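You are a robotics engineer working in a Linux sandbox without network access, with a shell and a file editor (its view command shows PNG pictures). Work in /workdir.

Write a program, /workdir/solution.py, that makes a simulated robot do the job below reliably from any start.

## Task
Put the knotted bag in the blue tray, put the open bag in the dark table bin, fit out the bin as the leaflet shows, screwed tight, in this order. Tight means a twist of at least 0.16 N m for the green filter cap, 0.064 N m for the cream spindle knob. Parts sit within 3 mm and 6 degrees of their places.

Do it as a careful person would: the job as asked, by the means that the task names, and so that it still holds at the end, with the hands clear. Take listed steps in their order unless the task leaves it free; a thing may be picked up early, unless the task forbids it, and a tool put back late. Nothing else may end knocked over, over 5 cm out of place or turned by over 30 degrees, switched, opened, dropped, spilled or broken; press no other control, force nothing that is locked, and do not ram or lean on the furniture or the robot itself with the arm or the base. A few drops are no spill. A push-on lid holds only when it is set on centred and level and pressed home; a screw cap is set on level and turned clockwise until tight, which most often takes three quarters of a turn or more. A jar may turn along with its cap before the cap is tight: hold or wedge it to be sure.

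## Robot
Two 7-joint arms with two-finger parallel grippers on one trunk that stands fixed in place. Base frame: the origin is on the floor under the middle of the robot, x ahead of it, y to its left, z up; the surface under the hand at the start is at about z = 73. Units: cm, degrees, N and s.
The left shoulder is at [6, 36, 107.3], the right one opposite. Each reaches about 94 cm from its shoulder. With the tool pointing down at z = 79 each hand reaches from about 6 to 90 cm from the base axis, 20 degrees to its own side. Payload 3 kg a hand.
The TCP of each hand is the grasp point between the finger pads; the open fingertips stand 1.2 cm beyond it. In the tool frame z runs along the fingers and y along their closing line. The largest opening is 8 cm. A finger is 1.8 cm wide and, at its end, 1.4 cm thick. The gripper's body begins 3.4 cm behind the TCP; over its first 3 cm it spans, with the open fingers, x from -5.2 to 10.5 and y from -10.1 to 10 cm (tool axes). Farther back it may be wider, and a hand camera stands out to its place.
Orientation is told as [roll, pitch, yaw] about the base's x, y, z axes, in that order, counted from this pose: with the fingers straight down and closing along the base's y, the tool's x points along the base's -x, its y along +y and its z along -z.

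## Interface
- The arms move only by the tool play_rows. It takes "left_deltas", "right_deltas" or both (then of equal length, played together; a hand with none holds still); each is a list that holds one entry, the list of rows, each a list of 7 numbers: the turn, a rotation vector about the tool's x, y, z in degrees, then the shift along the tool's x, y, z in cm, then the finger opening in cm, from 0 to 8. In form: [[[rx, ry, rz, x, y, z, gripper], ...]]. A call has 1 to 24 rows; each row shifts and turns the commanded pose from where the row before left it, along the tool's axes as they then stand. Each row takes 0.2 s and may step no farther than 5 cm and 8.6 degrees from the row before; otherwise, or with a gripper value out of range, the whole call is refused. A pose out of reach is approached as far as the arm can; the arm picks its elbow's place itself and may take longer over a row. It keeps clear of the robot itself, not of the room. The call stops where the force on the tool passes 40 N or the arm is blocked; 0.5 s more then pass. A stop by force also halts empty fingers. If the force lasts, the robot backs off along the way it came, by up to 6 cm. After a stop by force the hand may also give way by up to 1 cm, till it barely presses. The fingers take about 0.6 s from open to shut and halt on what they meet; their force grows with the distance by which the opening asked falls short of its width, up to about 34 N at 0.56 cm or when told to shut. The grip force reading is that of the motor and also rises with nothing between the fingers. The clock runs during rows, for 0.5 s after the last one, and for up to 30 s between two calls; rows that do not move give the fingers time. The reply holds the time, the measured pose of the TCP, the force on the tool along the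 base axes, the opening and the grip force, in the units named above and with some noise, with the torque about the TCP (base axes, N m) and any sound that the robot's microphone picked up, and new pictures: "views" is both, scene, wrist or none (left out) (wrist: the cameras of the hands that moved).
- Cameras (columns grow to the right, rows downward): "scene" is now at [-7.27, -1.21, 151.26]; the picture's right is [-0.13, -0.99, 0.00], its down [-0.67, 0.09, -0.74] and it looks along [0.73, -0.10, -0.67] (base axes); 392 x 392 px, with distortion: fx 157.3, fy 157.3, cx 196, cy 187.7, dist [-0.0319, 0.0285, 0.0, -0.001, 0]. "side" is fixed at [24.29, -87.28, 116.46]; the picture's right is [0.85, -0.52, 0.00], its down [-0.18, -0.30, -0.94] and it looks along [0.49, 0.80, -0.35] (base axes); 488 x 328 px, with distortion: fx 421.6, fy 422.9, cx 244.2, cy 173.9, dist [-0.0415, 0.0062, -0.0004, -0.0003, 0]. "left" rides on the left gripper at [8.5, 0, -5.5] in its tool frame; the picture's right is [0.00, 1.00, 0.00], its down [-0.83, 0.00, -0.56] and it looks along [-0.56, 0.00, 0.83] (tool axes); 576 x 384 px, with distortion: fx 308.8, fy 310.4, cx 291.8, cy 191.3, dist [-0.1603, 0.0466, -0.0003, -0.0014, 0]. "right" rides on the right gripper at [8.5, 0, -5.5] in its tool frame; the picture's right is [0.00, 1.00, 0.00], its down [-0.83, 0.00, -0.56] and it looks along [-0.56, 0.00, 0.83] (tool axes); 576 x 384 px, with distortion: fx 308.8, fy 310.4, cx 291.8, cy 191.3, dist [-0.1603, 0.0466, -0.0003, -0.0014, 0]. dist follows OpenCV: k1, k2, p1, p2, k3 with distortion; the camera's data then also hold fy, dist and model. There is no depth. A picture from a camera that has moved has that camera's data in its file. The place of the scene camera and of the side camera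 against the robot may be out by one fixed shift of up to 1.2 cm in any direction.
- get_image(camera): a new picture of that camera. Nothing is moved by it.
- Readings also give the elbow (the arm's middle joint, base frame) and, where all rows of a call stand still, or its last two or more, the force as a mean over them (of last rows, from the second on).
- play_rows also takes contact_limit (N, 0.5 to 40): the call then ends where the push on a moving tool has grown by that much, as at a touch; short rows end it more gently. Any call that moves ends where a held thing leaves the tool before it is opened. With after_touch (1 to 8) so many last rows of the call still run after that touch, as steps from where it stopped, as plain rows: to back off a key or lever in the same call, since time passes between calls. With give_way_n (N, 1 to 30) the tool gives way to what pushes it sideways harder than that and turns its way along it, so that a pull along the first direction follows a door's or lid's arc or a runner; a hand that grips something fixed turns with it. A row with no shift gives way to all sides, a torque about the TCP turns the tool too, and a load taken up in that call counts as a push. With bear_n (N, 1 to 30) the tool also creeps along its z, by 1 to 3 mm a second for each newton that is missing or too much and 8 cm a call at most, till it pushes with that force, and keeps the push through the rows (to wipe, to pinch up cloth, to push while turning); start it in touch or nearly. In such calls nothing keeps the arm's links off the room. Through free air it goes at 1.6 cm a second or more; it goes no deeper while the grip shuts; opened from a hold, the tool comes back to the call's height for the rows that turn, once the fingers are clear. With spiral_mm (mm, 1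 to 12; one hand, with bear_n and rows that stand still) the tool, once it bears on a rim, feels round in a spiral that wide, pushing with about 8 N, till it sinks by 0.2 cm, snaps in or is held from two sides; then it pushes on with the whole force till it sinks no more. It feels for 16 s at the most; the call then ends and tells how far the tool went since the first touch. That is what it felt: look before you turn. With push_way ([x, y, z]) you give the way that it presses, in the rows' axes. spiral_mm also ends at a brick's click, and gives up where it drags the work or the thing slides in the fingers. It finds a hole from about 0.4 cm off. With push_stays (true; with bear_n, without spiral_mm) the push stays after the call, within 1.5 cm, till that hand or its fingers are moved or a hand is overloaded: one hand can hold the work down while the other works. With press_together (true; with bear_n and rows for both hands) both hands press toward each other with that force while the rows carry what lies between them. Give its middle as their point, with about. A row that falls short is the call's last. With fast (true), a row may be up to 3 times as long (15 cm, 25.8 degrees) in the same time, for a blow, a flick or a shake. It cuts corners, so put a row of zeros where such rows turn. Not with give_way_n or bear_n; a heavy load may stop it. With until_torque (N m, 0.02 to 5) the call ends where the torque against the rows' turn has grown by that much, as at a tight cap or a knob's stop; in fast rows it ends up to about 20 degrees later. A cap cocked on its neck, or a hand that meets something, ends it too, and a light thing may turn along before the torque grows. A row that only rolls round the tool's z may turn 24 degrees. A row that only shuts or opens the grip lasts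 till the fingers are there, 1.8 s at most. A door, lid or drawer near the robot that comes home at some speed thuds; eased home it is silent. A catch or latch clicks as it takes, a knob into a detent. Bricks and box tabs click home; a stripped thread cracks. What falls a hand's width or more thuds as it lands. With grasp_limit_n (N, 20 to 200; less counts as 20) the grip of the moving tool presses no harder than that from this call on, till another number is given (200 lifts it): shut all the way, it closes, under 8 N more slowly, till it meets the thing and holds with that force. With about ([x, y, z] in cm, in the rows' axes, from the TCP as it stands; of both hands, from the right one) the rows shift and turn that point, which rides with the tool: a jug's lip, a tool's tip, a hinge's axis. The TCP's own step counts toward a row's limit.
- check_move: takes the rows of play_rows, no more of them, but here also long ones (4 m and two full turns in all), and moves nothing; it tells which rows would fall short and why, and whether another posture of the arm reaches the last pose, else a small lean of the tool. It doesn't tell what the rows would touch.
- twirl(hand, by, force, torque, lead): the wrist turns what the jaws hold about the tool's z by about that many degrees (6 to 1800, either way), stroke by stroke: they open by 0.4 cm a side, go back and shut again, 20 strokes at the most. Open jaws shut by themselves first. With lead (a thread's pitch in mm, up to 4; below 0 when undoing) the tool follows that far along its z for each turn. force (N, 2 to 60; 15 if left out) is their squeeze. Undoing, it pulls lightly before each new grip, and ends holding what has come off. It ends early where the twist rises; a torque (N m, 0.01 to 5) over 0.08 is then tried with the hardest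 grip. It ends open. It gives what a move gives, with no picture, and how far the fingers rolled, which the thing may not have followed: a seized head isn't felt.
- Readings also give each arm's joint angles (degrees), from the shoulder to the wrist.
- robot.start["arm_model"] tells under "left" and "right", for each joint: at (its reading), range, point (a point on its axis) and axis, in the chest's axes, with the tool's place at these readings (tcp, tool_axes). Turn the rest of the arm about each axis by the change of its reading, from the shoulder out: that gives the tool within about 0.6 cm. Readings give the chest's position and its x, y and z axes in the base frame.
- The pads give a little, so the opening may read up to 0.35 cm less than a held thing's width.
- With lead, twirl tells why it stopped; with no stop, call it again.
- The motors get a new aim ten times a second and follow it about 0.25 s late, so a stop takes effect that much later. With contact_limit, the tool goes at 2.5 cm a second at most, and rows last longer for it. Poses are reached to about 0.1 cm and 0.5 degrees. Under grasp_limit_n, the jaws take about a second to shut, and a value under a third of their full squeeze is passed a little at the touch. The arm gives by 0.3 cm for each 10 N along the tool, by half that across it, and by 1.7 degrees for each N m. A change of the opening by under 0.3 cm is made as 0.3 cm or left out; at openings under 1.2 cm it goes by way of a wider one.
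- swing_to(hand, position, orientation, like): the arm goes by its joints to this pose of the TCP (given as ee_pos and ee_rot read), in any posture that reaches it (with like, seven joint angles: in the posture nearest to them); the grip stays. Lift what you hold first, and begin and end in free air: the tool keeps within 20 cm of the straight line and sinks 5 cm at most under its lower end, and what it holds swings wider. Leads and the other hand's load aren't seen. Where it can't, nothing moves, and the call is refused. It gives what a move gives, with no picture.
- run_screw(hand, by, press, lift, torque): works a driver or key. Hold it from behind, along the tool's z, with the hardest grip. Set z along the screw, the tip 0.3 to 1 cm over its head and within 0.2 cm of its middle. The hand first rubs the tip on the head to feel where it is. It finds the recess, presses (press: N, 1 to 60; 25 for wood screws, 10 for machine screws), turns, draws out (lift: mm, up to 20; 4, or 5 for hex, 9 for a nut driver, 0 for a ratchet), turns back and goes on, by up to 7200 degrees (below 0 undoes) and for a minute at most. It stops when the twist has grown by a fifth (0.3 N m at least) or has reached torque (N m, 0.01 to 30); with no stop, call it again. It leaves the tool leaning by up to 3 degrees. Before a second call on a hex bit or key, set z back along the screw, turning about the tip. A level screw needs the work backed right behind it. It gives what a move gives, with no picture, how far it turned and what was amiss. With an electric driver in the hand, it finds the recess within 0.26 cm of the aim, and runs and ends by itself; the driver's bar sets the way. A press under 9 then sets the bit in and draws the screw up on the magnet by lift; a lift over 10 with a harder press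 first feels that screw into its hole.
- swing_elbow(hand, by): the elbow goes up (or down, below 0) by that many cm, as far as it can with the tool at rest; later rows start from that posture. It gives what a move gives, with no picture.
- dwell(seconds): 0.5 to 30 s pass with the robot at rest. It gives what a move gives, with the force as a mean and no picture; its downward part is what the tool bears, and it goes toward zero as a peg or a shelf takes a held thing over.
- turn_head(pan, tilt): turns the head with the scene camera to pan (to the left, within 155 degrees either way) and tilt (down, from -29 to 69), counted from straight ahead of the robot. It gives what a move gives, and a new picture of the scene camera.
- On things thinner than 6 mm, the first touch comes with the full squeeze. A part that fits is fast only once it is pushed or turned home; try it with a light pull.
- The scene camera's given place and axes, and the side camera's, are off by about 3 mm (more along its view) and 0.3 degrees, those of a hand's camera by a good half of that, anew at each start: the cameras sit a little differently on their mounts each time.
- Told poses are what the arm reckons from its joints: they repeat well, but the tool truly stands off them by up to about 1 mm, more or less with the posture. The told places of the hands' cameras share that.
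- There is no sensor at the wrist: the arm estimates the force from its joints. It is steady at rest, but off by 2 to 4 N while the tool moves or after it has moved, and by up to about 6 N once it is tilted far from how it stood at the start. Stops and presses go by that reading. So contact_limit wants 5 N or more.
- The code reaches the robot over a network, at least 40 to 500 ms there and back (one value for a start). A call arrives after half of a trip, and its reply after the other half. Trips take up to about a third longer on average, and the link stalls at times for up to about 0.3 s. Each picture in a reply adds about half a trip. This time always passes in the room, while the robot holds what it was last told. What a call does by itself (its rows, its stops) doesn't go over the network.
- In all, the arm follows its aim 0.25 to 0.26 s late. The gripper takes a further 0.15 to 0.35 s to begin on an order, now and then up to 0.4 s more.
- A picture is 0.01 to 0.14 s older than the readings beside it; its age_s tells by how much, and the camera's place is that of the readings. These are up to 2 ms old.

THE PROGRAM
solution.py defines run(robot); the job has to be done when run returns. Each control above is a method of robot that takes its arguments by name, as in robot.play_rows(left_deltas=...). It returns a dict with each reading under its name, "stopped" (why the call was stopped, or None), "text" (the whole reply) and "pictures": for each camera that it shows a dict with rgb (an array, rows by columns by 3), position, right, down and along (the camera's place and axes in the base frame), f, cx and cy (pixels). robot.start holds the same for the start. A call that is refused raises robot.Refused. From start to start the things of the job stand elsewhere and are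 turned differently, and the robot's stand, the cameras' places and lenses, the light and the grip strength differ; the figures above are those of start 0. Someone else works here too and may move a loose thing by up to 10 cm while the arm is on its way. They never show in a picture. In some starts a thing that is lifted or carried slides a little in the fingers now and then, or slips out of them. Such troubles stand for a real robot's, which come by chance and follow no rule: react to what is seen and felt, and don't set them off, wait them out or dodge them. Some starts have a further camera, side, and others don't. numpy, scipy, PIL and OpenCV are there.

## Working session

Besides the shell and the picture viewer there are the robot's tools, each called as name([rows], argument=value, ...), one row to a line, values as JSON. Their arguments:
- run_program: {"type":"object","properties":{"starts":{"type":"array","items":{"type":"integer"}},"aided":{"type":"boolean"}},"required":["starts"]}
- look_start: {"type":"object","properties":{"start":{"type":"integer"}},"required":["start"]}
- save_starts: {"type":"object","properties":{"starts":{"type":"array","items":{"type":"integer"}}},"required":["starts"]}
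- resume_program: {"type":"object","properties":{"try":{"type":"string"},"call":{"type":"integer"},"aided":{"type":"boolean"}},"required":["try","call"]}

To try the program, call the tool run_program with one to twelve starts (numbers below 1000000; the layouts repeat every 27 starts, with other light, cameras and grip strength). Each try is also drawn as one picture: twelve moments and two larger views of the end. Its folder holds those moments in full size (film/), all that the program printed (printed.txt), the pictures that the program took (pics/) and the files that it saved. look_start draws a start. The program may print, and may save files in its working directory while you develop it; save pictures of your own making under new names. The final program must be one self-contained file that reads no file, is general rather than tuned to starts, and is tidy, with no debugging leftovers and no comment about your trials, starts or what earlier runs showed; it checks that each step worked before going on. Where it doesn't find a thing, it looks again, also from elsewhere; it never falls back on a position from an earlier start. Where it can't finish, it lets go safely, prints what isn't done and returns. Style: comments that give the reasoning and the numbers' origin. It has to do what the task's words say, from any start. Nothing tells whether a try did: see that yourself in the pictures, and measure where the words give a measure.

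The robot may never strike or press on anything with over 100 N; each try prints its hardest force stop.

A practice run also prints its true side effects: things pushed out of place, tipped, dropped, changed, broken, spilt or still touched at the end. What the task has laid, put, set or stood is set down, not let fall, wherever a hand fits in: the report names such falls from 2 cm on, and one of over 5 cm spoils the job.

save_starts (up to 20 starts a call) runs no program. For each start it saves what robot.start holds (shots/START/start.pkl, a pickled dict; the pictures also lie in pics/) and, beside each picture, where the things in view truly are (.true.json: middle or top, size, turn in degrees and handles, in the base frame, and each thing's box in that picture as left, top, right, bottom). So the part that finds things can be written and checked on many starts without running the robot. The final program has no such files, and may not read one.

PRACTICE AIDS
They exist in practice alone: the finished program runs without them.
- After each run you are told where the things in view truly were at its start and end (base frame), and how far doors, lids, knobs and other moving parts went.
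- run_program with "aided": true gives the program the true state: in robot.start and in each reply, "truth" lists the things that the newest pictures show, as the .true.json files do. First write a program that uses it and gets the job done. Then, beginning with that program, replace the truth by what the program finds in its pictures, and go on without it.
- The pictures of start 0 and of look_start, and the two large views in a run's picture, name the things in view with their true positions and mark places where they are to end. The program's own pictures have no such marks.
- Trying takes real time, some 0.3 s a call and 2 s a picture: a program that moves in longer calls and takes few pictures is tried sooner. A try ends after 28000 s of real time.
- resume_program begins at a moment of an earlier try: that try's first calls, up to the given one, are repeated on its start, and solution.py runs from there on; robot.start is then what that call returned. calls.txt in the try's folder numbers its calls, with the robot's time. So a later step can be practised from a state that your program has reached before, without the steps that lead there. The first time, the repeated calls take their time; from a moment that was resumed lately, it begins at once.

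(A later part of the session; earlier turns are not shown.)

run_program(starts=[162,167,168,170,171,173,174,177,178,181,183,187], aided=true)

```text
start 162: the program ran to its end; ended at 1285 s after 603 calls; force stops 0; side effects: none; picture: runs/025_start162/film.png
truly, at the start (base frame, cm): knotted bag middle [73.1, -6.5, 83.8], turned -90.0 degrees; carry tray top [65.6, 22.2, 74.3], turned -90.0 degrees; open bag middle [65.6, 8.0, 78.6]; green rim ring middle [81.9, 28.6, 75.0], turned -84.0 degrees; cream bin lid middle [85.1, 6.3, 75.7], turned -90.0 degrees; charcoal filter middle [60.9, -24.8, 75.0], turned 73.0 degrees; small bag roll middle [75.6, -30.0, 77.0], turned -90.0 degrees; small bag roll middle [75.6, -38.0, 77.0], turned -90.0 degrees; round wooden brush middle [62.9, -50.0, 77.7], turned 50.0 degrees; small scent bottle middle [74.6, -46.0, 78.8], turned -90.0 degrees; green filter cap middle [62.6, -38.0, 75.2], turned -90.0 degrees; cream spindle knob middle [85.0, -24.3, 74.8], turned 111.0 degrees; cream spindle knob middle [81.7, -49.4, 74.8], turned -124.0 degrees; blue tray middle [65.6, 22.2, 75.6], turned -90.0 degrees; dark table bin middle [73.1, -12.0, 81.2], turned -90.0 degrees; beige work board middle [74.1, -11.5, 73.4], turned -90.0 degrees
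truly, at the end (base frame, cm): knotted bag middle [65.6, 22.3, 82.6], turned -97.0 degrees; carry tray top [65.7, 22.2, 74.3], turned -90.0 degrees; open bag middle [74.7, -6.3, 80.2]; green rim ring middle [73.6, -6.5, 88.8], turned -101.0 degrees; cream bin lid middle [73.6, -6.5, 91.0], turned -122.0 degrees; charcoal filter middle [73.5, -6.5, 92.9], turned 60.0 degrees; small bag roll middle [70.1, -16.6, 78.6], turned -112.0 degrees; small bag roll middle [76.6, -16.8, 78.6], turned -92.0 degrees; round wooden brush middle [69.9, -21.8, 79.3], turned 50.0 degrees; small scent bottle middle [76.4, -22.2, 80.4], turned -90.0 degrees; green filter cap middle [73.6, -6.5, 93.1], turned 88.0 degrees; cream spindle knob middle [70.0, -16.6, 82.8], turned 144.0 degrees; cream spindle knob middle [76.6, -16.8, 82.8], turned -74.0 degrees; blue tray middle [65.7, 22.2, 75.6], turned -90.0 degrees
All parts are in place.

start 167: the program ran to its end; ended at 1561 s after 935 calls; force stops 0; side effects: none; picture: runs/025_start167/film.png
truly, at the start (base frame, cm): knotted bag middle [78.1, 8.5, 83.8], turned -90.0 degrees; carry tray top [70.6, 37.2, 74.3], turned -90.0 degrees; open bag middle [70.6, 23.0, 78.6]; green rim ring middle [89.5, 40.6, 75.0], turned -149.0 degrees; cream bin lid middle [90.1, 21.3, 75.7], turned -90.0 degrees; charcoal filter middle [63.7, -3.7, 75.0], turned -22.0 degrees; small bag roll middle [80.6, -15.0, 77.0], turned -90.0 degrees; small bag roll middle [80.6, -23.0, 77.0], turned -90.0 degrees; round wooden brush middle [74.2, -34.4, 77.7], turned -71.0 degrees; small scent bottle middle [79.2, -28.4, 78.8], turned -108.0 degrees; green filter cap middle [67.6, -23.0, 75.2], turned -90.0 degrees; cream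 spindle knob middle [70.1, -14.6, 74.8], turned -11.0 degrees; cream spindle knob middle [73.6, -23.0, 74.8], turned -90.0 degrees; dark table bin middle [78.1, 3.0, 81.2], turned -90.0 degrees; blue tray middle [70.6, 37.2, 75.6], turned -90.0 degrees; beige work board middle [79.1, 3.5, 73.4], turned -90.0 degrees
truly, at the end (base frame, cm): knotted bag middle [70.8, 37.1, 82.6], turned -90.0 degrees; carry tray top [70.7, 37.3, 74.3], turned -90.0 degrees; open bag middle [79.2, 7.4, 80.3]; dark table bin top [78.5, 8.1, 75.5], turned -92.0 degrees; green rim ring middle [78.5, 8.3, 88.8], turned -159.0 degrees; cream bin lid middle [78.5, 8.4, 91.0], turned 91.0 degrees; charcoal filter middle [78.6, 8.4, 92.9], turned -144.0 degrees; small bag roll middle [81.4, -2.2, 78.6], turned -67.0 degrees; small bag roll middle [74.9, -2.0, 78.6], turned 39.0 degrees; round wooden brush middle [74.6, -7.2, 79.3], turned -71.0 degrees; small scent bottle middle [81.2, -7.4, 80.4], turned -108.0 degrees; green filter cap middle [78.5, 8.4, 93.1], turned -16.0 degrees; cream spindle knob middle [81.4, -2.2, 82.8], turned -17.0 degrees; cream spindle knob middle [74.8, -2.0, 82.8], turned 120.0 degrees; blue tray middle [70.7, 37.3, 75.6], turned -90.0 degrees
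Trouble with the filter cap: the filter cap left the fingers.
All parts are in place.

start 168: the program ran to its end; ended at 1236 s after 644 calls; force stops 0; side effects: none; picture: runs/025_start168/film.png
truly, at the start (base frame, cm): knotted bag middle [73.1, 3.5, 83.8], turned -90.0 degrees; carry tray top [65.6, 32.2, 74.3], turned -90.0 degrees; open bag middle [65.6, 18.0, 78.6]; green rim ring middle [83.6, 31.7, 75.0], turned -90.0 degrees; cream bin lid middle [85.1, 16.3, 75.7], turned -90.0 degrees; charcoal filter middle [73.9, -18.0, 75.0], turned -98.0 degrees; small bag roll middle [57.2, -17.8, 77.0], turned 140.0 degrees; small bag roll middle [75.6, -28.0, 77.0], turned -90.0 degrees; round wooden brush middle [63.3, -40.6, 77.7], turned 171.0 degrees; small scent bottle middle [71.0, -32.6, 78.8], turned -1.0 degrees; green filter cap middle [62.6, -28.0, 75.2], turned -90.0 degrees; cream spindle knob middle [68.6, -20.0, 74.8], turned -90.0 degrees; cream spindle knob middle [76.3, -40.5, 74.8], turned 57.0 degrees; blue tray middle [65.6, 32.2, 75.6], turned -90.0 degrees; dark table bin middle [73.1, -2.0, 81.2], turned -90.0 degrees
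truly, at the end (base frame, cm): knotted bag middle [65.7, 32.1, 82.6], turned -90.0 degrees; carry tray top [65.7, 32.2, 74.3], turned -90.0 degrees; open bag middle [73.1, 2.3, 80.2]; dark table bin top [73.4, 3.1, 75.5], turned -92.0 degrees; green rim ring middle [73.4, 3.1, 88.8], turned 168.0 degrees; cream bin lid middle [73.3, 3.1, 91.0], turned 49.0 degrees; charcoal filter middle [73.2, 3.1, 93.0], turned 127.0 degrees; small bag roll middle [76.4, -7.2, 78.6], turned 138.0 degrees; small bag roll middle [69.9, -7.0, 78.6], turned -83.0 degrees; round wooden brush middle [69.6, -12.3, 79.3], turned 170.0 degrees; small scent bottle middle [76.1, -12.6, 80.4], turned -1.0 degrees; green filter cap middle [73.3, 3.1, 93.1], turned -121.0 degrees; cream spindle knob middle [69.8, -7.0, 82.8], turned -101.0 degrees; cream spindle knob middle [76.4, -7.2, 82.8], turned 70.0 degrees; blue tray middle [65.7, 32.2, 75.6], turned -90.0 degrees
All parts are in place.

start 170: the program ran to its end; ended at 1423 s after 630 calls; force stops 0; side effects: none; picture: runs/025_start170/film.png
truly, at the start (base frame, cm): knotted bag middle [73.1, 3.5, 83.8], turned -90.0 degrees; carry tray top [65.6, 32.2, 74.3], turned -90.0 degrees; open bag middle [65.6, 18.0, 78.6]; green rim ring middle [84.4, 34.9, 75.0], turned -152.0 degrees; cream bin lid middle [85.1, 16.3, 75.7], turned -90.0 degrees; charcoal filter middle [84.4, -14.1, 75.0], turned -80.0 degrees; small bag roll middle [58.8, -12.3, 77.0], turned -93.0 degrees; small bag roll middle [75.6, -28.0, 77.0], turned -90.0 degrees; round wooden brush middle [62.5, -21.8, 77.7], turned 14.0 degrees; small scent bottle middle [74.6, -36.0, 78.8], turned -90.0 degrees; green filter cap middle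 [62.6, -28.0, 75.2], turned -90.0 degrees; cream spindle knob middle [61.1, -40.4, 74.8], turned -166.0 degrees; cream spindle knob middle [67.1, -41.1, 74.8], turned -30.0 degrees; blue tray middle [65.6, 32.2, 75.6], turned -90.0 degrees; dark table bin middle [73.1, -2.0, 81.2], turned -90.0 degrees; beige work board middle [74.1, -1.5, 73.4], turned -90.0 degrees
truly, at the end (base frame, cm): knotted bag middle [65.8, 32.2, 82.6], turned -90.0 degrees; carry tray top [65.7, 32.2, 74.3], turned -90.0 degrees; open bag middle [73.1, 2.4, 80.2]; dark table bin top [74.0, 3.1, 75.5], turned -91.0 degrees; green rim ring middle [74.0, 3.2, 88.8], turned 153.0 degrees; cream bin lid middle [74.0, 3.2, 91.0], turned 60.0 degrees; small bag roll middle [70.6, -7.2, 78.6], turned -89.0 degrees; small bag roll middle [77.2, -7.2, 78.6], turned -96.0 degrees; round wooden brush middle [70.6, -12.4, 79.3], turned 14.0 degrees; small scent bottle middle [77.2, -12.4, 80.4], turned -90.0 degrees; green filter cap middle [74.0, 3.2, 93.1], turned -134.0 degrees; cream spindle knob middle [70.6, -7.1, 82.8], turned -172.0 degrees; cream spindle knob middle [77.2, -7.1, 82.8], turned 10.0 degrees; blue tray middle [65.7, 32.2, 75.6], turned -90.0 degrees
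All parts are in place.

start 171: the program ran to its end; ended at 1530 s after 774 calls; force stops 0; side effects: none; picture: runs/025_start171/film.png
truly, at the start (base frame, cm): knotted bag middle [78.1, -1.5, 83.8], turned -90.0 degrees; carry tray top [70.6, 27.2, 74.3], turned -90.0 degrees; open bag middle [70.6, 13.0, 78.6]; green rim ring middle [87.3, 35.7, 74.8], turned 100.0 degrees; cream bin lid middle [90.1, 11.3, 75.7], turned -90.0 degrees; charcoal filter middle [66.8, -19.0, 75.0], turned -13.0 degrees; small bag roll middle [80.6, -25.0, 77.0], turned -90.0 degrees; small bag roll middle [80.6, -33.0, 77.0], turned -90.0 degrees; round wooden brush middle [69.0, -45.2, 77.7], turned -53.0 degrees; small scent bottle middle [79.4, -37.9, 78.8], turned -92.0 degrees; green filter cap middle [67.6, -33.0, 75.2], turned -90.0 degrees; cream spindle knob middle [68.5, -24.3, 74.8], turned -60.0 degrees; cream spindle knob middle [73.6, -33.0, 74.8], turned -90.0 degrees; blue tray middle [70.6, 27.2, 75.6], turned -90.0 degrees
truly, at the end (base frame, cm): knotted bag middle [70.7, 27.4, 82.6], turned -110.0 degrees; carry tray top [70.7, 27.2, 74.3], turned -90.0 degrees; open bag middle [79.5, -2.6, 80.2]; green rim ring middle [78.5, -2.3, 88.8], turned 14.0 degrees; cream bin lid middle [78.5, -2.3, 91.0], turned 48.0 degrees; charcoal filter middle [78.5, -2.4, 92.9], turned -63.0 degrees; small bag roll middle [74.7, -12.4, 78.6], turned -69.0 degrees; small bag roll middle [81.3, -12.7, 78.6], turned 62.0 degrees; round wooden brush middle [74.4, -17.7, 79.3], turned -53.0 degrees; small scent bottle middle [81.1, -18.0, 80.4], turned -92.0 degrees; green filter cap middle [78.5, -2.3, 93.1], turned -131.0 degrees; cream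 spindle knob middle [74.8, -12.4, 82.8], turned -50.0 degrees; cream spindle knob middle [81.4, -12.7, 82.8], turned 102.0 degrees; blue tray middle [70.7, 27.2, 75.6], turned -90.0 degrees
Trouble with the rim ring: the rim ring does not show in its place.
All parts are in place.

start 173: the program ran to its end; ended at 1413 s after 779 calls; force stops 0; side effects: none; picture: runs/025_start173/film.png
truly, at the start (base frame, cm): knotted bag middle [78.1, -1.5, 83.8], turned -90.0 degrees; carry tray top [70.6, 27.2, 74.3], turned -90.0 degrees; open bag middle [70.6, 13.0, 78.6]; green rim ring middle [88.6, 26.7, 75.0], turned -90.0 degrees; cream bin lid middle [90.1, 11.3, 75.7], turned -90.0 degrees; charcoal filter middle [66.9, -18.4, 75.0], turned 59.0 degrees; small bag roll middle [67.5, -24.8, 77.0], turned -76.0 degrees; small bag roll middle [80.6, -33.0, 77.0], turned -90.0 degrees; round wooden brush middle [86.6, -44.9, 77.7], turned 92.0 degrees; small scent bottle middle [79.6, -41.0, 78.8], turned -90.0 degrees; green filter cap middle [67.6, -33.0, 75.2], turned -90.0 degrees; cream spindle knob middle [64.0, -9.3, 74.8], turned 27.0 degrees; cream spindle knob middle [70.9, -46.5, 74.8], turned -122.0 degrees; blue tray middle [70.6, 27.2, 75.6], turned -90.0 degrees; dark table bin middle [78.1, -7.0, 81.2], turned -90.0 degrees; beige work board middle [79.1, -6.5, 73.4], turned -90.0 degrees
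truly, at the end (base frame, cm): knotted bag middle [70.7, 27.0, 82.6], turned -110.0 degrees; carry tray top [70.7, 27.3, 74.3], turned -90.0 degrees; open bag middle [79.4, -2.0, 80.2]; green rim ring middle [78.4, -1.8, 88.8], turned 152.0 degrees; cream bin lid middle [78.3, -1.8, 91.0], turned -14.0 degrees; charcoal filter middle [78.3, -1.8, 92.9], turned -105.0 degrees; small bag roll middle [74.7, -12.0, 78.6], turned -79.0 degrees; small bag roll middle [81.3, -12.2, 78.6], turned 43.0 degrees; round wooden brush middle [74.5, -17.2, 79.3], turned 167.0 degrees; small scent bottle middle [81.1, -17.5, 80.4], turned -90.0 degrees; green filter cap middle [78.3, -1.8, 93.1], turned 138.0 degrees; cream spindle knob middle [74.7, -11.9, 82.8], turned 111.0 degrees; cream spindle knob middle [81.3, -12.2, 82.8], turned -124.0 degrees; blue tray middle [70.7, 27.3, 75.6], turned -90.0 degrees
All parts are in place.

start 174: the program ran to its end; ended at 1308 s after 621 calls; force stops 0; side effects: none; picture: runs/025_start174/film.png
truly, at the start (base frame, cm): knotted bag middle [73.1, 3.5, 83.8], turned -90.0 degrees; carry tray top [65.6, 32.2, 74.3], turned -90.0 degrees; open bag middle [65.6, 18.0, 78.6]; green rim ring middle [83.6, 31.7, 75.0], turned -90.0 degrees; cream bin lid middle [85.1, 16.3, 75.7], turned -90.0 degrees; charcoal filter middle [69.2, -20.6, 75.0], turned -94.0 degrees; small bag roll middle [57.5, -15.0, 77.0], turned 130.0 degrees; small bag roll middle [75.6, -28.0, 77.0], turned -90.0 degrees; round wooden brush middle [64.6, -36.0, 77.7], turned -90.0 degrees; small scent bottle middle [74.6, -36.0, 78.8], turned -90.0 degrees; green filter cap middle [62.6, -28.0, 75.2], turned -90.0 degrees;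 cream spindle knob middle [55.8, -37.5, 74.8], turned -67.0 degrees; cream spindle knob middle [68.6, -28.0, 74.8], turned -90.0 degrees; blue tray middle [65.6, 32.2, 75.6], turned -90.0 degrees; dark table bin middle [73.1, -2.0, 81.2], turned -90.0 degrees; beige work board middle [74.1, -1.5, 73.4], turned -90.0 degrees
truly, at the end (base frame, cm): knotted bag middle [65.7, 32.1, 82.6], turned -90.0 degrees; carry tray top [65.7, 32.2, 74.3], turned -90.0 degrees; open bag middle [73.2, 2.5, 80.2]; dark table bin top [73.4, 3.3, 75.5], turned -92.0 degrees; green rim ring middle [73.3, 3.2, 88.8], turned 162.0 degrees; cream bin lid middle [73.3, 3.2, 91.0], turned 39.0 degrees; charcoal filter middle [73.2, 3.2, 92.9], turned 40.0 degrees; small bag roll middle [69.8, -6.8, 78.6], turned 113.0 degrees; small bag roll middle [76.5, -7.0, 78.6], turned -98.0 degrees; round wooden brush middle [69.8, -12.0, 79.3], turned -75.0 degrees; small scent bottle middle [76.2, -12.3, 80.4], turned -90.0 degrees; green filter cap middle [73.3, 3.2, 93.1], turned -155.0 degrees; cream spindle knob middle [69.8, -6.8, 82.8], turned -33.0 degrees; cream spindle knob middle [76.4, -7.0, 82.8], turned 149.0 degrees; blue tray middle [65.7, 32.2, 75.6], turned -90.0 degrees
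All parts are in place.

start 177: the program ran to its end; ended at 1166 s after 616 calls; force stops 0; side effects: none; picture: runs/025_start177/film.png
truly, at the start (base frame, cm): knotted bag middle [73.1, 3.5, 83.8], turned -90.0 degrees; carry tray top [65.6, 32.2, 74.3], turned -90.0 degrees; open bag middle [65.6, 18.0, 78.6]; green rim ring middle [85.3, 34.1, 75.0], turned -62.0 degrees; cream bin lid middle [85.1, 16.3, 75.7], turned -90.0 degrees; charcoal filter middle [58.2, -7.0, 75.0], turned -171.0 degrees; small bag roll middle [62.4, -19.5, 77.0], turned -19.0 degrees; small bag roll middle [75.6, -28.0, 77.0], turned -90.0 degrees; round wooden brush middle [72.8, -21.9, 77.7], turned 180.0 degrees; small scent bottle middle [74.6, -36.0, 78.8], turned -90.0 degrees; green filter cap middle [62.6, -28.0, 75.2], turned -90.0 degrees; cream spindle knob middle [87.3, -13.9, 74.8], turned -164.0 degrees; cream spindle knob middle [68.6, -28.0, 74.8], turned -90.0 degrees; blue tray middle [65.6, 32.2, 75.6], turned -90.0 degrees; dark table bin middle [73.1, -2.0, 81.2], turned -90.0 degrees; beige work board middle [74.1, -1.5, 73.4], turned -90.0 degrees
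truly, at the end (base frame, cm): knotted bag middle [65.7, 32.2, 82.6], turned -90.0 degrees; carry tray top [65.7, 32.2, 74.3], turned -90.0 degrees; open bag middle [72.9, 2.4, 80.2]; dark table bin top [73.6, 3.3, 75.5], turned -91.0 degrees; green rim ring middle [73.5, 3.4, 88.8], turned -84.0 degrees; cream bin lid middle [73.5, 3.5, 91.0], turned 74.0 degrees; charcoal filter middle [73.4, 3.5, 92.9], turned 108.0 degrees; small bag roll middle [76.5, -7.0, 78.6], turned -45.0 degrees; small bag roll middle [70.1, -6.7, 78.6], turned -128.0 degrees; round wooden brush middle [69.8, -12.0, 79.3], turned 180.0 degrees; small scent bottle middle [76.5, -12.3, 80.4], turned -90.0 degrees; green filter cap middle [73.5, 3.5, 93.1], turned 65.0 degrees; cream spindle knob middle [70.0, -6.8, 82.8], turned -99.0 degrees; cream spindle knob middle [76.6, -6.9, 82.8], turned -72.0 degrees; blue tray middle [65.7, 32.2, 75.6], turned -90.0 degrees
All parts are in place.

start 178: the program ran to its end; ended at 829 s after 345 calls; force stops 0; side effects: none; picture: runs/025_start178/film.png
truly, at the start (base frame, cm): knotted bag middle [73.1, 3.5, 83.8], turned -90.0 degrees; carry tray top [65.6, 32.2, 74.3], turned -90.0 degrees; open bag middle [65.6, 18.0, 78.6]; green rim ring middle [84.2, 38.1, 75.0], turned -99.0 degrees; cream bin lid middle [85.1, 16.3, 75.7], turned -90.0 degrees; charcoal filter middle [57.2, -9.6, 75.0], turned 128.0 degrees; small bag roll middle [57.5, -17.3, 77.0], turned 74.0 degrees; small bag roll middle [75.6, -28.0, 77.0], turned -90.0 degrees; round wooden brush middle [64.6, -36.0, 77.7], turned -90.0 degrees; small scent bottle middle [74.0, -33.6, 78.8], turned -32.0 degrees; green filter cap middle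 [80.3, -39.8, 75.2], turned -6.0 degrees; cream spindle knob middle [86.4, -14.7, 74.8], turned -121.0 degrees; cream spindle knob middle [68.6, -28.0, 74.8], turned -90.0 degrees; blue tray middle [65.6, 32.2, 75.6], turned -90.0 degrees; dark table bin middle [73.1, -2.0, 81.2], turned -90.0 degrees; beige work board middle [74.1, -1.5, 73.4], turned -90.0 degrees
truly, at the end (base frame, cm): knotted bag middle [65.6, 32.3, 82.6], turned -90.0 degrees; carry tray top [65.7, 32.2, 74.3], turned -90.0 degrees; open bag middle [72.7, 2.6, 80.2]; dark table bin top [73.3, 3.6, 75.5], turned -90.0 degrees; green rim ring middle [73.4, 3.6, 88.8], turned 145.0 degrees; cream bin lid middle [44.5, -52.7, 49.3], turned 104.0 degrees; charcoal filter middle [44.5, -52.6, 51.2], turned 84.0 degrees; small bag roll middle [57.5, -17.3, 77.0], turned 74.0 degrees; small bag roll middle [75.6, -28.0, 77.0], turned -90.0 degrees; round wooden brush middle [64.6, -36.0, 77.7], turned -90.0 degrees; small scent bottle middle [74.0, -33.6, 78.8], turned -32.0 degrees; green filter cap middle [44.5, -52.7, 51.4], turned -8.0 degrees; cream spindle knob middle [86.4, -14.7, 74.8], turned -121.0 degrees; cream spindle knob middle [68.6, -28.0, 74.8], turned -90.0 degrees; blue tray middle [65.7, 32.2, 75.6], turned -90.0 degrees
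Trouble with the filter cap: the filter cap does not show in its place.
Trouble with the filter cap: the filter cap is not to be seen.
Trouble with the filter cap: the filter cap is not to be seen.
Trouble with the filter cap: the filter cap is not to be seen.
Trouble with the filter cap: the filter cap is not to be seen.
Not done: filter cap, bag roll, bag roll, spindle knob, spindle knob, brush, scent bottle

start 181: the program ran to its end; ended at 1334 s after 723 calls; force stops 0; side effects: none; picture: runs/025_start181/film.png
truly, at the start (base frame, cm): knotted bag middle [73.1, 3.5, 83.8], turned -90.0 degrees; carry tray top [65.6, 32.2, 74.3], turned -90.0 degrees; open bag middle [65.6, 18.0, 78.6]; green rim ring middle [83.6, 31.7, 75.0], turned -90.0 degrees; cream bin lid middle [85.1, 16.3, 75.7], turned -90.0 degrees; charcoal filter middle [56.4, -9.6, 75.0], turned -94.0 degrees; small bag roll middle [68.5, -19.1, 77.0], turned -18.0 degrees; small bag roll middle [74.7, -31.2, 77.0], turned 177.0 degrees; round wooden brush middle [62.7, -40.9, 77.7], turned -15.0 degrees; small scent bottle middle [74.6, -36.0, 78.8], turned -90.0 degrees; green filter cap middle [62.6, -28.0, 75.2], turned -90.0 degrees; cream spindle knob middle [61.5, -21.7, 74.8], turned 165.0 degrees; cream spindle knob middle [83.3, -40.4, 74.8], turned -92.0 degrees; dark table bin middle [73.1, -2.0, 81.2], turned -90.0 degrees; blue tray middle [65.6, 32.2, 75.6], turned -90.0 degrees; beige work board middle [74.1, -1.5, 73.4], turned -90.0 degrees
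truly, at the end (base frame, cm): knotted bag middle [65.6, 32.5, 82.6], turned -91.0 degrees; carry tray top [65.7, 32.2, 74.3], turned -90.0 degrees; open bag middle [72.8, 2.4, 80.2]; dark table bin top [73.6, 3.3, 75.5], turned -92.0 degrees; green rim ring middle [73.6, 3.3, 88.8], turned -77.0 degrees; cream bin lid middle [73.6, 3.4, 91.0], turned 70.0 degrees; charcoal filter middle [73.5, 3.3, 93.0], turned 25.0 degrees; small bag roll middle [70.0, -6.8, 78.6], turned -20.0 degrees; small bag roll middle [76.6, -7.0, 78.6], turned -34.0 degrees; round wooden brush middle [69.8, -12.0, 79.3], turned -15.0 degrees; small scent bottle middle [76.4, -12.3, 80.4], turned -90.0 degrees; green filter cap middle [73.6, 3.4, 93.1], turned -108.0 degrees; cream spindle knob middle [76.6, -7.0, 82.8], turned 162.0 degrees; cream spindle knob middle [70.0, -6.8, 82.8], turned -68.0 degrees; blue tray middle [65.7, 32.2, 75.6], turned -90.0 degrees
Trouble with the rim ring: the left hand does not get to its place.
Trouble with the rim ring: the rim ring left the fingers.
Trouble with the rim ring: the rim ring is not to be seen.
Trouble with the rim ring: the rim ring is not to be seen.
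All parts are in place.

start 183: the program ran to its end; ended at 1215 s after 634 calls; force stops 0; side effects: none; picture: runs/025_start183/film.png
truly, at the start (base frame, cm): knotted bag middle [73.1, 3.5, 83.8], turned -90.0 degrees; carry tray top [65.6, 32.2, 74.3], turned -90.0 degrees; open bag middle [65.6, 18.0, 78.6]; green rim ring middle [85.7, 38.4, 75.0], turned 82.0 degrees; cream bin lid middle [85.1, 16.3, 75.7], turned -90.0 degrees; charcoal filter middle [85.1, -16.0, 75.0], turned -105.0 degrees; small bag roll middle [56.1, -17.0, 77.0], turned 31.0 degrees; small bag roll middle [75.6, -28.0, 77.0], turned -90.0 degrees; round wooden brush middle [67.2, -39.5, 77.7], turned -88.0 degrees; small scent bottle middle [74.6, -36.0, 78.8], turned -90.0 degrees; green filter cap middle [62.6, -28.0, 75.2], turned -90.0 degrees; cream spindle knob middle [61.3, -22.5, 74.8], turned 165.0 degrees; cream spindle knob middle [74.9, -41.4, 74.8], turned -165.0 degrees; blue tray middle [65.6, 32.2, 75.6], turned -90.0 degrees; dark table bin middle [73.1, -2.0, 81.2], turned -90.0 degrees; beige work board middle [74.1, -1.5, 73.4], turned -90.0 degrees
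truly, at the end (base frame, cm): knotted bag middle [65.7, 32.1, 82.6], turned -90.0 degrees; carry tray top [65.7, 32.3, 74.3], turned -90.0 degrees; open bag middle [73.0, 2.3, 80.2]; dark table bin top [73.6, 3.2, 75.5], turned -91.0 degrees; green rim ring middle [73.6, 3.3, 88.8], turned 18.0 degrees; cream bin lid middle [73.5, 3.3, 91.0], turned 43.0 degrees; charcoal filter middle [73.5, 3.4, 92.9], turned 38.0 degrees; small bag roll middle [76.7, -7.1, 78.6], turned 28.0 degrees; small bag roll middle [70.1, -6.9, 78.6], turned -127.0 degrees; round wooden brush middle [69.9, -12.2, 79.3], turned -88.0 degrees; small scent bottle middle [76.5, -12.5, 80.4], turned -90.0 degrees; green filter cap middle [73.5, 3.3, 93.1], turned -142.0 degrees; cream spindle knob middle [76.7, -7.1, 82.8], turned 163.0 degrees; cream spindle knob middle [70.1, -6.9, 82.8], turned -161.0 degrees; blue tray middle [65.7, 32.3, 75.6], turned -90.0 degrees
All parts are in place.

start 187: the program ran to its end; ended at 779 s after 283 calls; force stops 0; side effects: none; picture: runs/025_start187/film.png
truly, at the start (base frame, cm): knotted bag middle [73.1, -6.5, 83.8], turned -90.0 degrees; carry tray top [65.6, 22.2, 74.3], turned -90.0 degrees; open bag middle [65.6, 8.0, 78.6]; green rim ring middle [84.0, 24.0, 75.0], turned -97.0 degrees; cream bin lid middle [85.1, 6.3, 75.7], turned -90.0 degrees; charcoal filter middle [60.1, -31.2, 75.0], turned 76.0 degrees; small bag roll middle [75.6, -30.0, 77.0], turned -90.0 degrees; small bag roll middle [75.6, -38.0, 77.0], turned -90.0 degrees; round wooden brush middle [64.6, -46.0, 77.7], turned -90.0 degrees; small scent bottle middle [73.5, -43.7, 78.8], turned 135.0 degrees; green filter cap middle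 [62.6, -38.0, 75.2], turned -90.0 degrees; cream spindle knob middle [88.1, -24.4, 74.8], turned -164.0 degrees; cream spindle knob middle [68.6, -38.0, 74.8], turned -90.0 degrees; dark table bin middle [73.1, -12.0, 81.2], turned -90.0 degrees; blue tray middle [65.6, 22.2, 75.6], turned -90.0 degrees; beige work board middle [74.1, -11.5, 73.4], turned -90.0 degrees
truly, at the end (base frame, cm): knotted bag middle [65.4, 22.2, 82.6], turned -96.0 degrees; carry tray top [65.6, 22.2, 74.3], turned -90.0 degrees; open bag middle [73.7, -6.4, 80.2]; green rim ring middle [73.2, -6.4, 88.8], turned -96.0 degrees; cream bin lid middle [85.1, 6.3, 75.7], turned -90.0 degrees; charcoal filter middle [60.1, -31.2, 75.0], turned 76.0 degrees; small bag roll middle [75.6, -30.0, 77.0], turned -90.0 degrees; small bag roll middle [75.6, -38.0, 77.0], turned -90.0 degrees; round wooden brush middle [64.6, -46.0, 77.7], turned -90.0 degrees; small scent bottle middle [73.5, -43.7, 78.8], turned 135.0 degrees; green filter cap middle [62.6, -38.0, 75.2], turned -90.0 degrees; cream spindle knob middle [88.1, -24.4, 74.8], turned -164.0 degrees; cream spindle knob middle [68.6, -38.0, 74.8], turned -90.0 degrees; blue tray middle [65.6, 22.2, 75.6], turned -90.0 degrees
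Trouble with the lid: the lid is not to be seen.
Trouble with the lid: the lid is not to be seen.
Trouble with the lid: the lid is not to be seen.
Trouble with the lid: the lid is not to be seen.
Trouble with the lid: the lid is not to be seen.
Not done: lid, filter, filter cap, bag roll, bag roll, spindle knob, spindle knob, brush, scent bottle
```

```bash
cd /workdir && ls runs/025_start178 && cat dev/lg.sh && grep -n "STEP\|TROUBLE\|SLIDE\|leant\|torques\|leave" runs/025_start178/log.txt | cut -c1-220 | head -40
```

```text
calls.txt
film
film.png
log.txt
pics
printed.txt
solution.py
views.pkl
# lg.sh RUN [from-call to-call] ; with a range also the single calls
if [ -n "$2" ]; then awk -v a=$2 -v b=$3 '{n=substr($1,2)+0} n>=a&&n<=b' $1/log.txt; else grep -v '\]     \. ' $1/log.txt; fi | sed 's/np.float64//g; s/array//g; s/, /,/g; s/  */ /g; s/\[ /[/g; s/ \]/]/g; s/\([ \[,-]\)0\./\1./g' | cut -c1-${W:-200}
57:[10 13s] STEP knotted bag
77:[23 50s]  leave 
83:[27 54s] STEP open bag
103:[39 80s]  leave 
109:[43 85s] STEP rim ring
134:[57 116s]  leave 
140:[61 121s] STEP lid
165:[75 149s]  leave 
171:[79 154s] STEP filter
197:[94 187s]  leave 
203:[98 192s] STEP filter cap
252:[135 283s]   torques filter cap 560.0 [np.float64(-0.07), np.float64(0.14), np.float64(-0.02), np.float64(-0.08), np.float64(-0.06), np.float64(0.13)]
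262:[144 293s]   torques filter cap 560.0 [np.float64(0.45), np.float64(0.49), np.float64(0.31), np.float64(0.59), np.float64(0.52), np.float64(0.33)]
274:[155 314s]   torques filter cap 730.0 [np.float64(0.25), np.float64(0.04), np.float64(0.27), np.float64(0.31), np.float64(0.17), np.float64(0.1)]
284:[164 324s]   torques filter cap 730.0 [np.float64(0.54), np.float64(0.54), np.float64(0.45), np.float64(0.33), np.float64(0.44), np.float64(0.6)]
285:[164 324s]  leave 
293:[168 330s] TROUBLE the filter cap does not show in its place
295:[168 330s]  leave 
440:[243 564s] TROUBLE the filter cap is not to be seen
442:[243 564s]  leave 
497:[277 652s] TROUBLE the filter cap is not to be seen
499:[277 652s]  leave 
553:[310 736s] TROUBLE the filter cap is not to be seen
555:[310 736s]  leave 
610:[344 822s] TROUBLE the filter cap is not to be seen
```

```bash
cd /workdir && grep -n "lid" runs/025_start187/log.txt | cut -c1-260 | head -50; grep calib runs/025_start187/log.txt
```

```text
24:[10 16s]   fit lid 4 merit -0.02 edges 0.73 [85.12  6.28 73.72] d [ 1.12  0.28 -0.18] ERR [ 0.02 -0.02 -0.18] tilt 0
25:[10 16s]   fit lid 4 merit -0.02 edges 0.73 [85.12  6.28 73.72] d [-0.88  0.28 -0.18] ERR [ 0.02 -0.02 -0.18] tilt 0
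26:[10 16s]   fit lid 4 merit -0.02 edges 0.72 [85.11  6.28 73.72] d [-1.89 -2.72 -0.18] ERR [ 0.01 -0.02 -0.18] tilt 0
27:[10 16s]  search lid False {} 0.4s
62:[14 31s]   fit lid 6 merit -0.08 edges 0.72 [85.08  6.32 73.76] d [ 1.08  0.32 -0.14] ERR [-0.02  0.02 -0.14] tilt 0
63:[14 31s]   fit lid 6 merit -0.56 edges 0.16 [78.63  7.35 73.93] d [-0.37  0.35  0.03] ERR [-6.47  1.05  0.03] tilt 0
64:[14 31s]   fit lid 6 merit -0.61 edges 0.15 [78.15 13.1  73.89] d [ 1.15  2.1  -0.01] ERR [-6.95  6.8  -0.01] tilt 0
65:[14 31s]  search lid False {} 1.0s
74:[18 41s]   fit lid 8 merit -0.00 edges 0.72 [85.08  6.32 73.75] d [ 1.08 -0.68 -0.15] ERR [-0.02  0.02 -0.15] tilt 0
75:[18 41s]   fit lid 8 merit -0.00 edges 0.72 [85.08  6.32 73.76] d [-0.92  0.32 -0.14] ERR [-0.02  0.02 -0.14] tilt 0
76:[18 41s]   fit lid 8 merit -0.60 edges 0.15 [78.55  7.34 73.95] d [-0.45  0.34  0.05] ERR [-6.55  1.04  0.05] tilt 0
77:[18 41s]  search lid False {} 1.1s
82:[18 41s]  hunt lid
83:[18 41s]  make_out lid 8 (np.float64(0.0), array([85.12,  6.3 , 73.71]), array([-0.01,  0.  ,  1.  ])) (np.float64(0.0), array([85.12,  6.3 , 73.71]), array([-0.01,  0.  ,  1.  ])) 5.8s ERR [ 0.02 -0.   -0.19] yaw -90.0 tilt 0
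90:[24 66s]  make_out lid 2 [85.1   6.3  75.51] (np.float64(0.08), array([85.06,  6.29, 75.6 ]), array([ 0., -0., -1.])) (np.float64(-0.17), array([85.12,  6.41, 73.3 ]), array([ 0.03, -0.05,  1.  ])) 2.6s ERR [-0.04 -0.01  1.7 ] yaw -90.0 tilt 0
97:[30 85s]  make_out lid 2 [ 71.58 -37.09  75.5 ] (np.float64(-0.55), array([ 68.49, -32.35,  76.42]), array([ 0.08, -0.01, -1.  ])) (np.float64(-0.59), array([ 69.34, -32.69,  76.6 ]), array([-0.02, -0.01, -1.  ])) 0.9s ERR [-16.61 -38.65   2.52] yaw -90.0 t
103:[35 98s]  make_out lid 2 [78.74  7.43 75.52] (np.float64(0.12), array([85.06,  6.31, 73.85]), array([-0.,  0.,  1.])) (np.float64(0.12), array([85.06,  6.31, 73.85]), array([-0.,  0.,  1.])) 2.0s ERR [-0.04  0.01 -0.05] yaw -90.0 tilt 0
109:[40 115s]  make_out lid 2 [ 72.45 -42.52  74.71] (np.float64(-0.73), array([ 76.96, -42.45,  76.54]), array([-0.04,  0.03, -1.  ])) (np.float64(-0.76), array([ 78.13, -42.13,  76.52]), array([-0.02,  0.04, -1.  ])) 0.7s ERR [ -8.14 -48.75   2.64] yaw -90.0
114:[44 123s]  make_out lid 2 [ 77.22 -43.74  75.88] (np.float64(-0.85), array([ 83.82, -37.36,  77.5 ]), array([-0.01, -0.01, -1.  ])) (np.float64(-0.86), array([ 83.75, -37.28,  77.54]), array([-0.01, -0.02, -1.  ])) 1.0s ERR [ -1.28 -43.66   3.6 ] yaw -90.0
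213:[102 279s]  recover lid
240:[112 299s]  hunt lid
241:[112 299s]  make_out lid 4 (np.float64(0.05), array([85.11,  6.29, 73.73]), array([-0.01,  0.  ,  1.  ])) (np.float64(0.05), array([85.11,  6.29, 73.74]), array([-0.01,  0.  ,  1.  ])) 3.0s ERR [ 0.01 -0.01 -0.17] yaw -90.0 tilt 0
247:[117 315s]   fit lid 2 merit -0.94 edges 0.33 [73.05 -6.4  88.98] d [-0.04  0.1  -0.04] ERR [-12.05 -12.7   15.08] tilt 0
248:[117 315s]  make_out lid 2 [69.98 -1.11 89.83] (np.float64(-0.37), array([78.6 ,  2.9 , 77.31]), array([-0.08,  0.03, -1.  ])) (np.float64(-0.53), array([77.49,  3.73, 77.49]), array([ 0.01,  0.02, -1.  ])) 0.6s ERR [-6.5  -3.4   3.41] yaw -90.0 tilt 0
254:[122 330s]   fit lid 2 merit -1.00 edges 0.35 [73.06 -6.55 88.96] d [-0.04 -0.05 -0.06] ERR [-12.04 -12.85  15.06] tilt 0
255:[122 330s]  make_out lid 2 [73.09 -6.5  89.02] (np.float64(-0.43), array([75.91, -0.16, 92.49]), array([-0.1 , -0.11, -0.99])) (np.float64(-0.47), array([75.82, -0.56, 92.47]), array([-0.01, -0.05, -1.  ])) 0.8s ERR [-9.19 -6.46 18.59] yaw -90.0 tilt 0
262:[128 349s]  make_out lid 2 [85.09  6.3  75.53] (np.float64(0.05), array([85.08,  6.28, 75.6 ]), array([-0.,  0., -1.])) (np.float64(-0.17), array([85.08,  6.28, 73.83]), array([-0.,  0.,  1.])) 2.3s ERR [-0.02 -0.02  1.7 ] yaw -90.0 tilt 0
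269:[134 368s]  make_out lid 2 [ 68.72 -38.    75.92] (np.float64(-0.57), array([ 73.99, -38.83,  75.8 ]), array([-0.03, -0.02, -1.  ])) (np.float64(-0.64), array([ 73.88, -40.08,  76.5 ]), array([-0.02,  0.01, -1.  ])) 0.8s ERR [-11.11 -45.13   1.9 ] yaw -90.
275:[139 382s]  make_out lid 2 [79.06  7.28 75.69] (np.float64(-0.03), array([85.09,  6.28, 73.77]), array([-0.01,  0.  ,  1.  ])) (np.float64(-0.03), array([85.09,  6.27, 73.77]), array([-0.01,  0.  ,  1.  ])) 2.2s ERR [-0.01 -0.02 -0.13] yaw -90.0 tilt 0
276:[139 382s] TROUBLE the lid is not to be seen
277:[139 382s]  recover lid
304:[149 404s]  hunt lid
305:[149 404s]  make_out lid 4 (np.float64(0.16), array([85.1 ,  6.32, 73.74]), array([-0.01,  0.  ,  1.  ])) (np.float64(0.16), array([85.1 ,  6.32, 73.75]), array([-0.01,  0.  ,  1.  ])) 3.3s ERR [ 0.    0.02 -0.16] yaw -90.0 tilt 0
311:[154 420s]  make_out lid 2 [78.22 11.98 73.9 ] (np.float64(0.02), array([85.06,  6.29, 73.8 ]), array([-0.01,  0.  ,  1.  ])) (np.float64(0.02), array([85.06,  6.3 , 73.8 ]), array([-0.01,  0.  ,  1.  ])) 1.9s ERR [-0.04 -0.01 -0.1 ] yaw -90.0 tilt 0
317:[159 435s]   fit lid 2 merit -1.01 edges 0.38 [73.09 -6.51 88.97] d [ 0.   -0.05 -0.03] ERR [-12.01 -12.81  15.07] tilt 0
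318:[159 435s]  make_out lid 2 [73.08 -6.46 89.  ] (np.float64(-0.44), array([76.41,  0.  , 91.63]), array([ 0.05, -0.07, -1.  ])) (np.float64(-0.45), array([75.96, -0.4 , 92.22]), array([ 0.02, -0.02, -1.  ])) 0.8s ERR [-8.69 -6.3  17.73] yaw -90.0 tilt 0
325:[165 456s]  make_out lid 2 [85.08  6.32 75.54] (np.float64(-0.01), array([85.1 ,  6.26, 73.95]), array([-0.,  0.,  1.])) (np.float64(-0.01), array([85.1 ,  6.26, 73.95]), array([-0.,  0.,  1.])) 2.4s ERR [-0.   -0.04  0.05] yaw -90.0 tilt 0
332:[171 474s]  make_out lid 2 [ 70.71 -43.38  76.04] (np.float64(-0.13), array([ 69.15, -37.99,  78.07]), array([-0.14,  0.05, -0.99])) (np.float64(-0.57), array([ 69.94, -38.63,  77.65]), array([ 0.01,  0.03, -1.  ])) 1.5s ERR [-15.95 -44.29   4.17] yaw -90.
337:[175 483s]  make_out lid 2 [ 73.89 -39.77  74.79] (np.float64(-0.54), array([ 70.11, -43.06,  77.96]), array([ 0.03, -0.11, -0.99])) (np.float64(-0.63), array([ 70.39, -43.26,  77.45]), array([-0.01, -0.01, -1.  ])) 1.3s ERR [-14.99 -49.36   4.06] yaw -90.
338:[175 483s] TROUBLE the lid is not to be seen
339:[175 483s]  recover lid
366:[185 502s]  hunt lid
367:[185 502s]  make_out lid 4 (np.float64(0.17), array([85.17,  6.26, 73.75]), array([-0.01,  0.  ,  1.  ])) (np.float64(0.17), array([85.17,  6.26, 73.76]), array([-0.01,  0.  ,  1.  ])) 3.2s ERR [ 0.07 -0.04 -0.15] yaw -90.0 tilt 0
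373:[190 518s]  make_out lid 2 [ 76.54 -40.07  73.9 ] (np.float64(-0.74), array([ 82.79, -32.81,  77.61]), array([ 0.03, -0.13, -0.99])) (np.float64(-0.75), array([ 82.68, -33.44,  77.59]), array([ 0.05, -0.04, -1.  ])) 1.0s ERR [ -2.31 -39.11   3.71] yaw -90.
378:[194 528s]   fit lid 2 merit -1.06 edges 0.36 [73.1  -6.61 89.08] d [-0.02 -0.12  0.05] ERR [-12.   -12.91  15.18] tilt 0
379:[194 528s]  make_out lid 2 [73.12 -6.5  89.03] (np.float64(-0.46), array([74.98,  0.1 , 92.01]), array([-0.06, -0.06, -1.  ])) (np.float64(-0.53), array([74.59, -0.18, 92.49]), array([-0.04, -0.04, -1.  ])) 0.8s ERR [-10.12  -6.2   18.11] yaw -90.0 tilt 0
386:[200 550s]  make_out lid 2 [85.15  6.26 75.55] (np.float64(-0.01), array([85.1 ,  6.27, 73.92]), array([-0.,  0.,  1.])) (np.float64(-0.01), array([85.1 ,  6.27, 73.92]), array([-0.,  0.,  1.])) 2.0s ERR [-0.   -0.03  0.02] yaw -90.0 tilt 0
393:[206 568s]  make_out lid 2 [ 68.29 -37.92  75.69] (np.float64(-0.58), array([ 70.1 , -32.83,  77.79]), array([-0.02, -0.07, -1.  ])) (np.float64(-0.62), array([ 70.13, -32.89,  77.57]), array([-0.01,  0.01, -1.  ])) 1.0s ERR [-15.   -39.13   3.89] yaw -90.
398:[210 577s]  make_out lid 2 [ 72.66 -41.69  75.71] (np.float64(-0.69), array([ 71.57, -39.3 ,  77.37]), array([-0.02,  0.01, -1.  ])) (np.float64(-0.72), array([ 71.81, -38.15,  77.69]), array([-0.03,  0.02, -1.  ])) 0.9s ERR [-13.53 -45.6    3.47] yaw -90.
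399:[210 577s] TROUBLE the lid is not to be seen
[2 3s] calib left [-0.04  0.06 -0.13] 0.9375 [-0.42  0.35]
[4 7s] calib right [ 0.28 -0.08 -0.11] 0.8645833333333334 [0.01 0.1 ]
```

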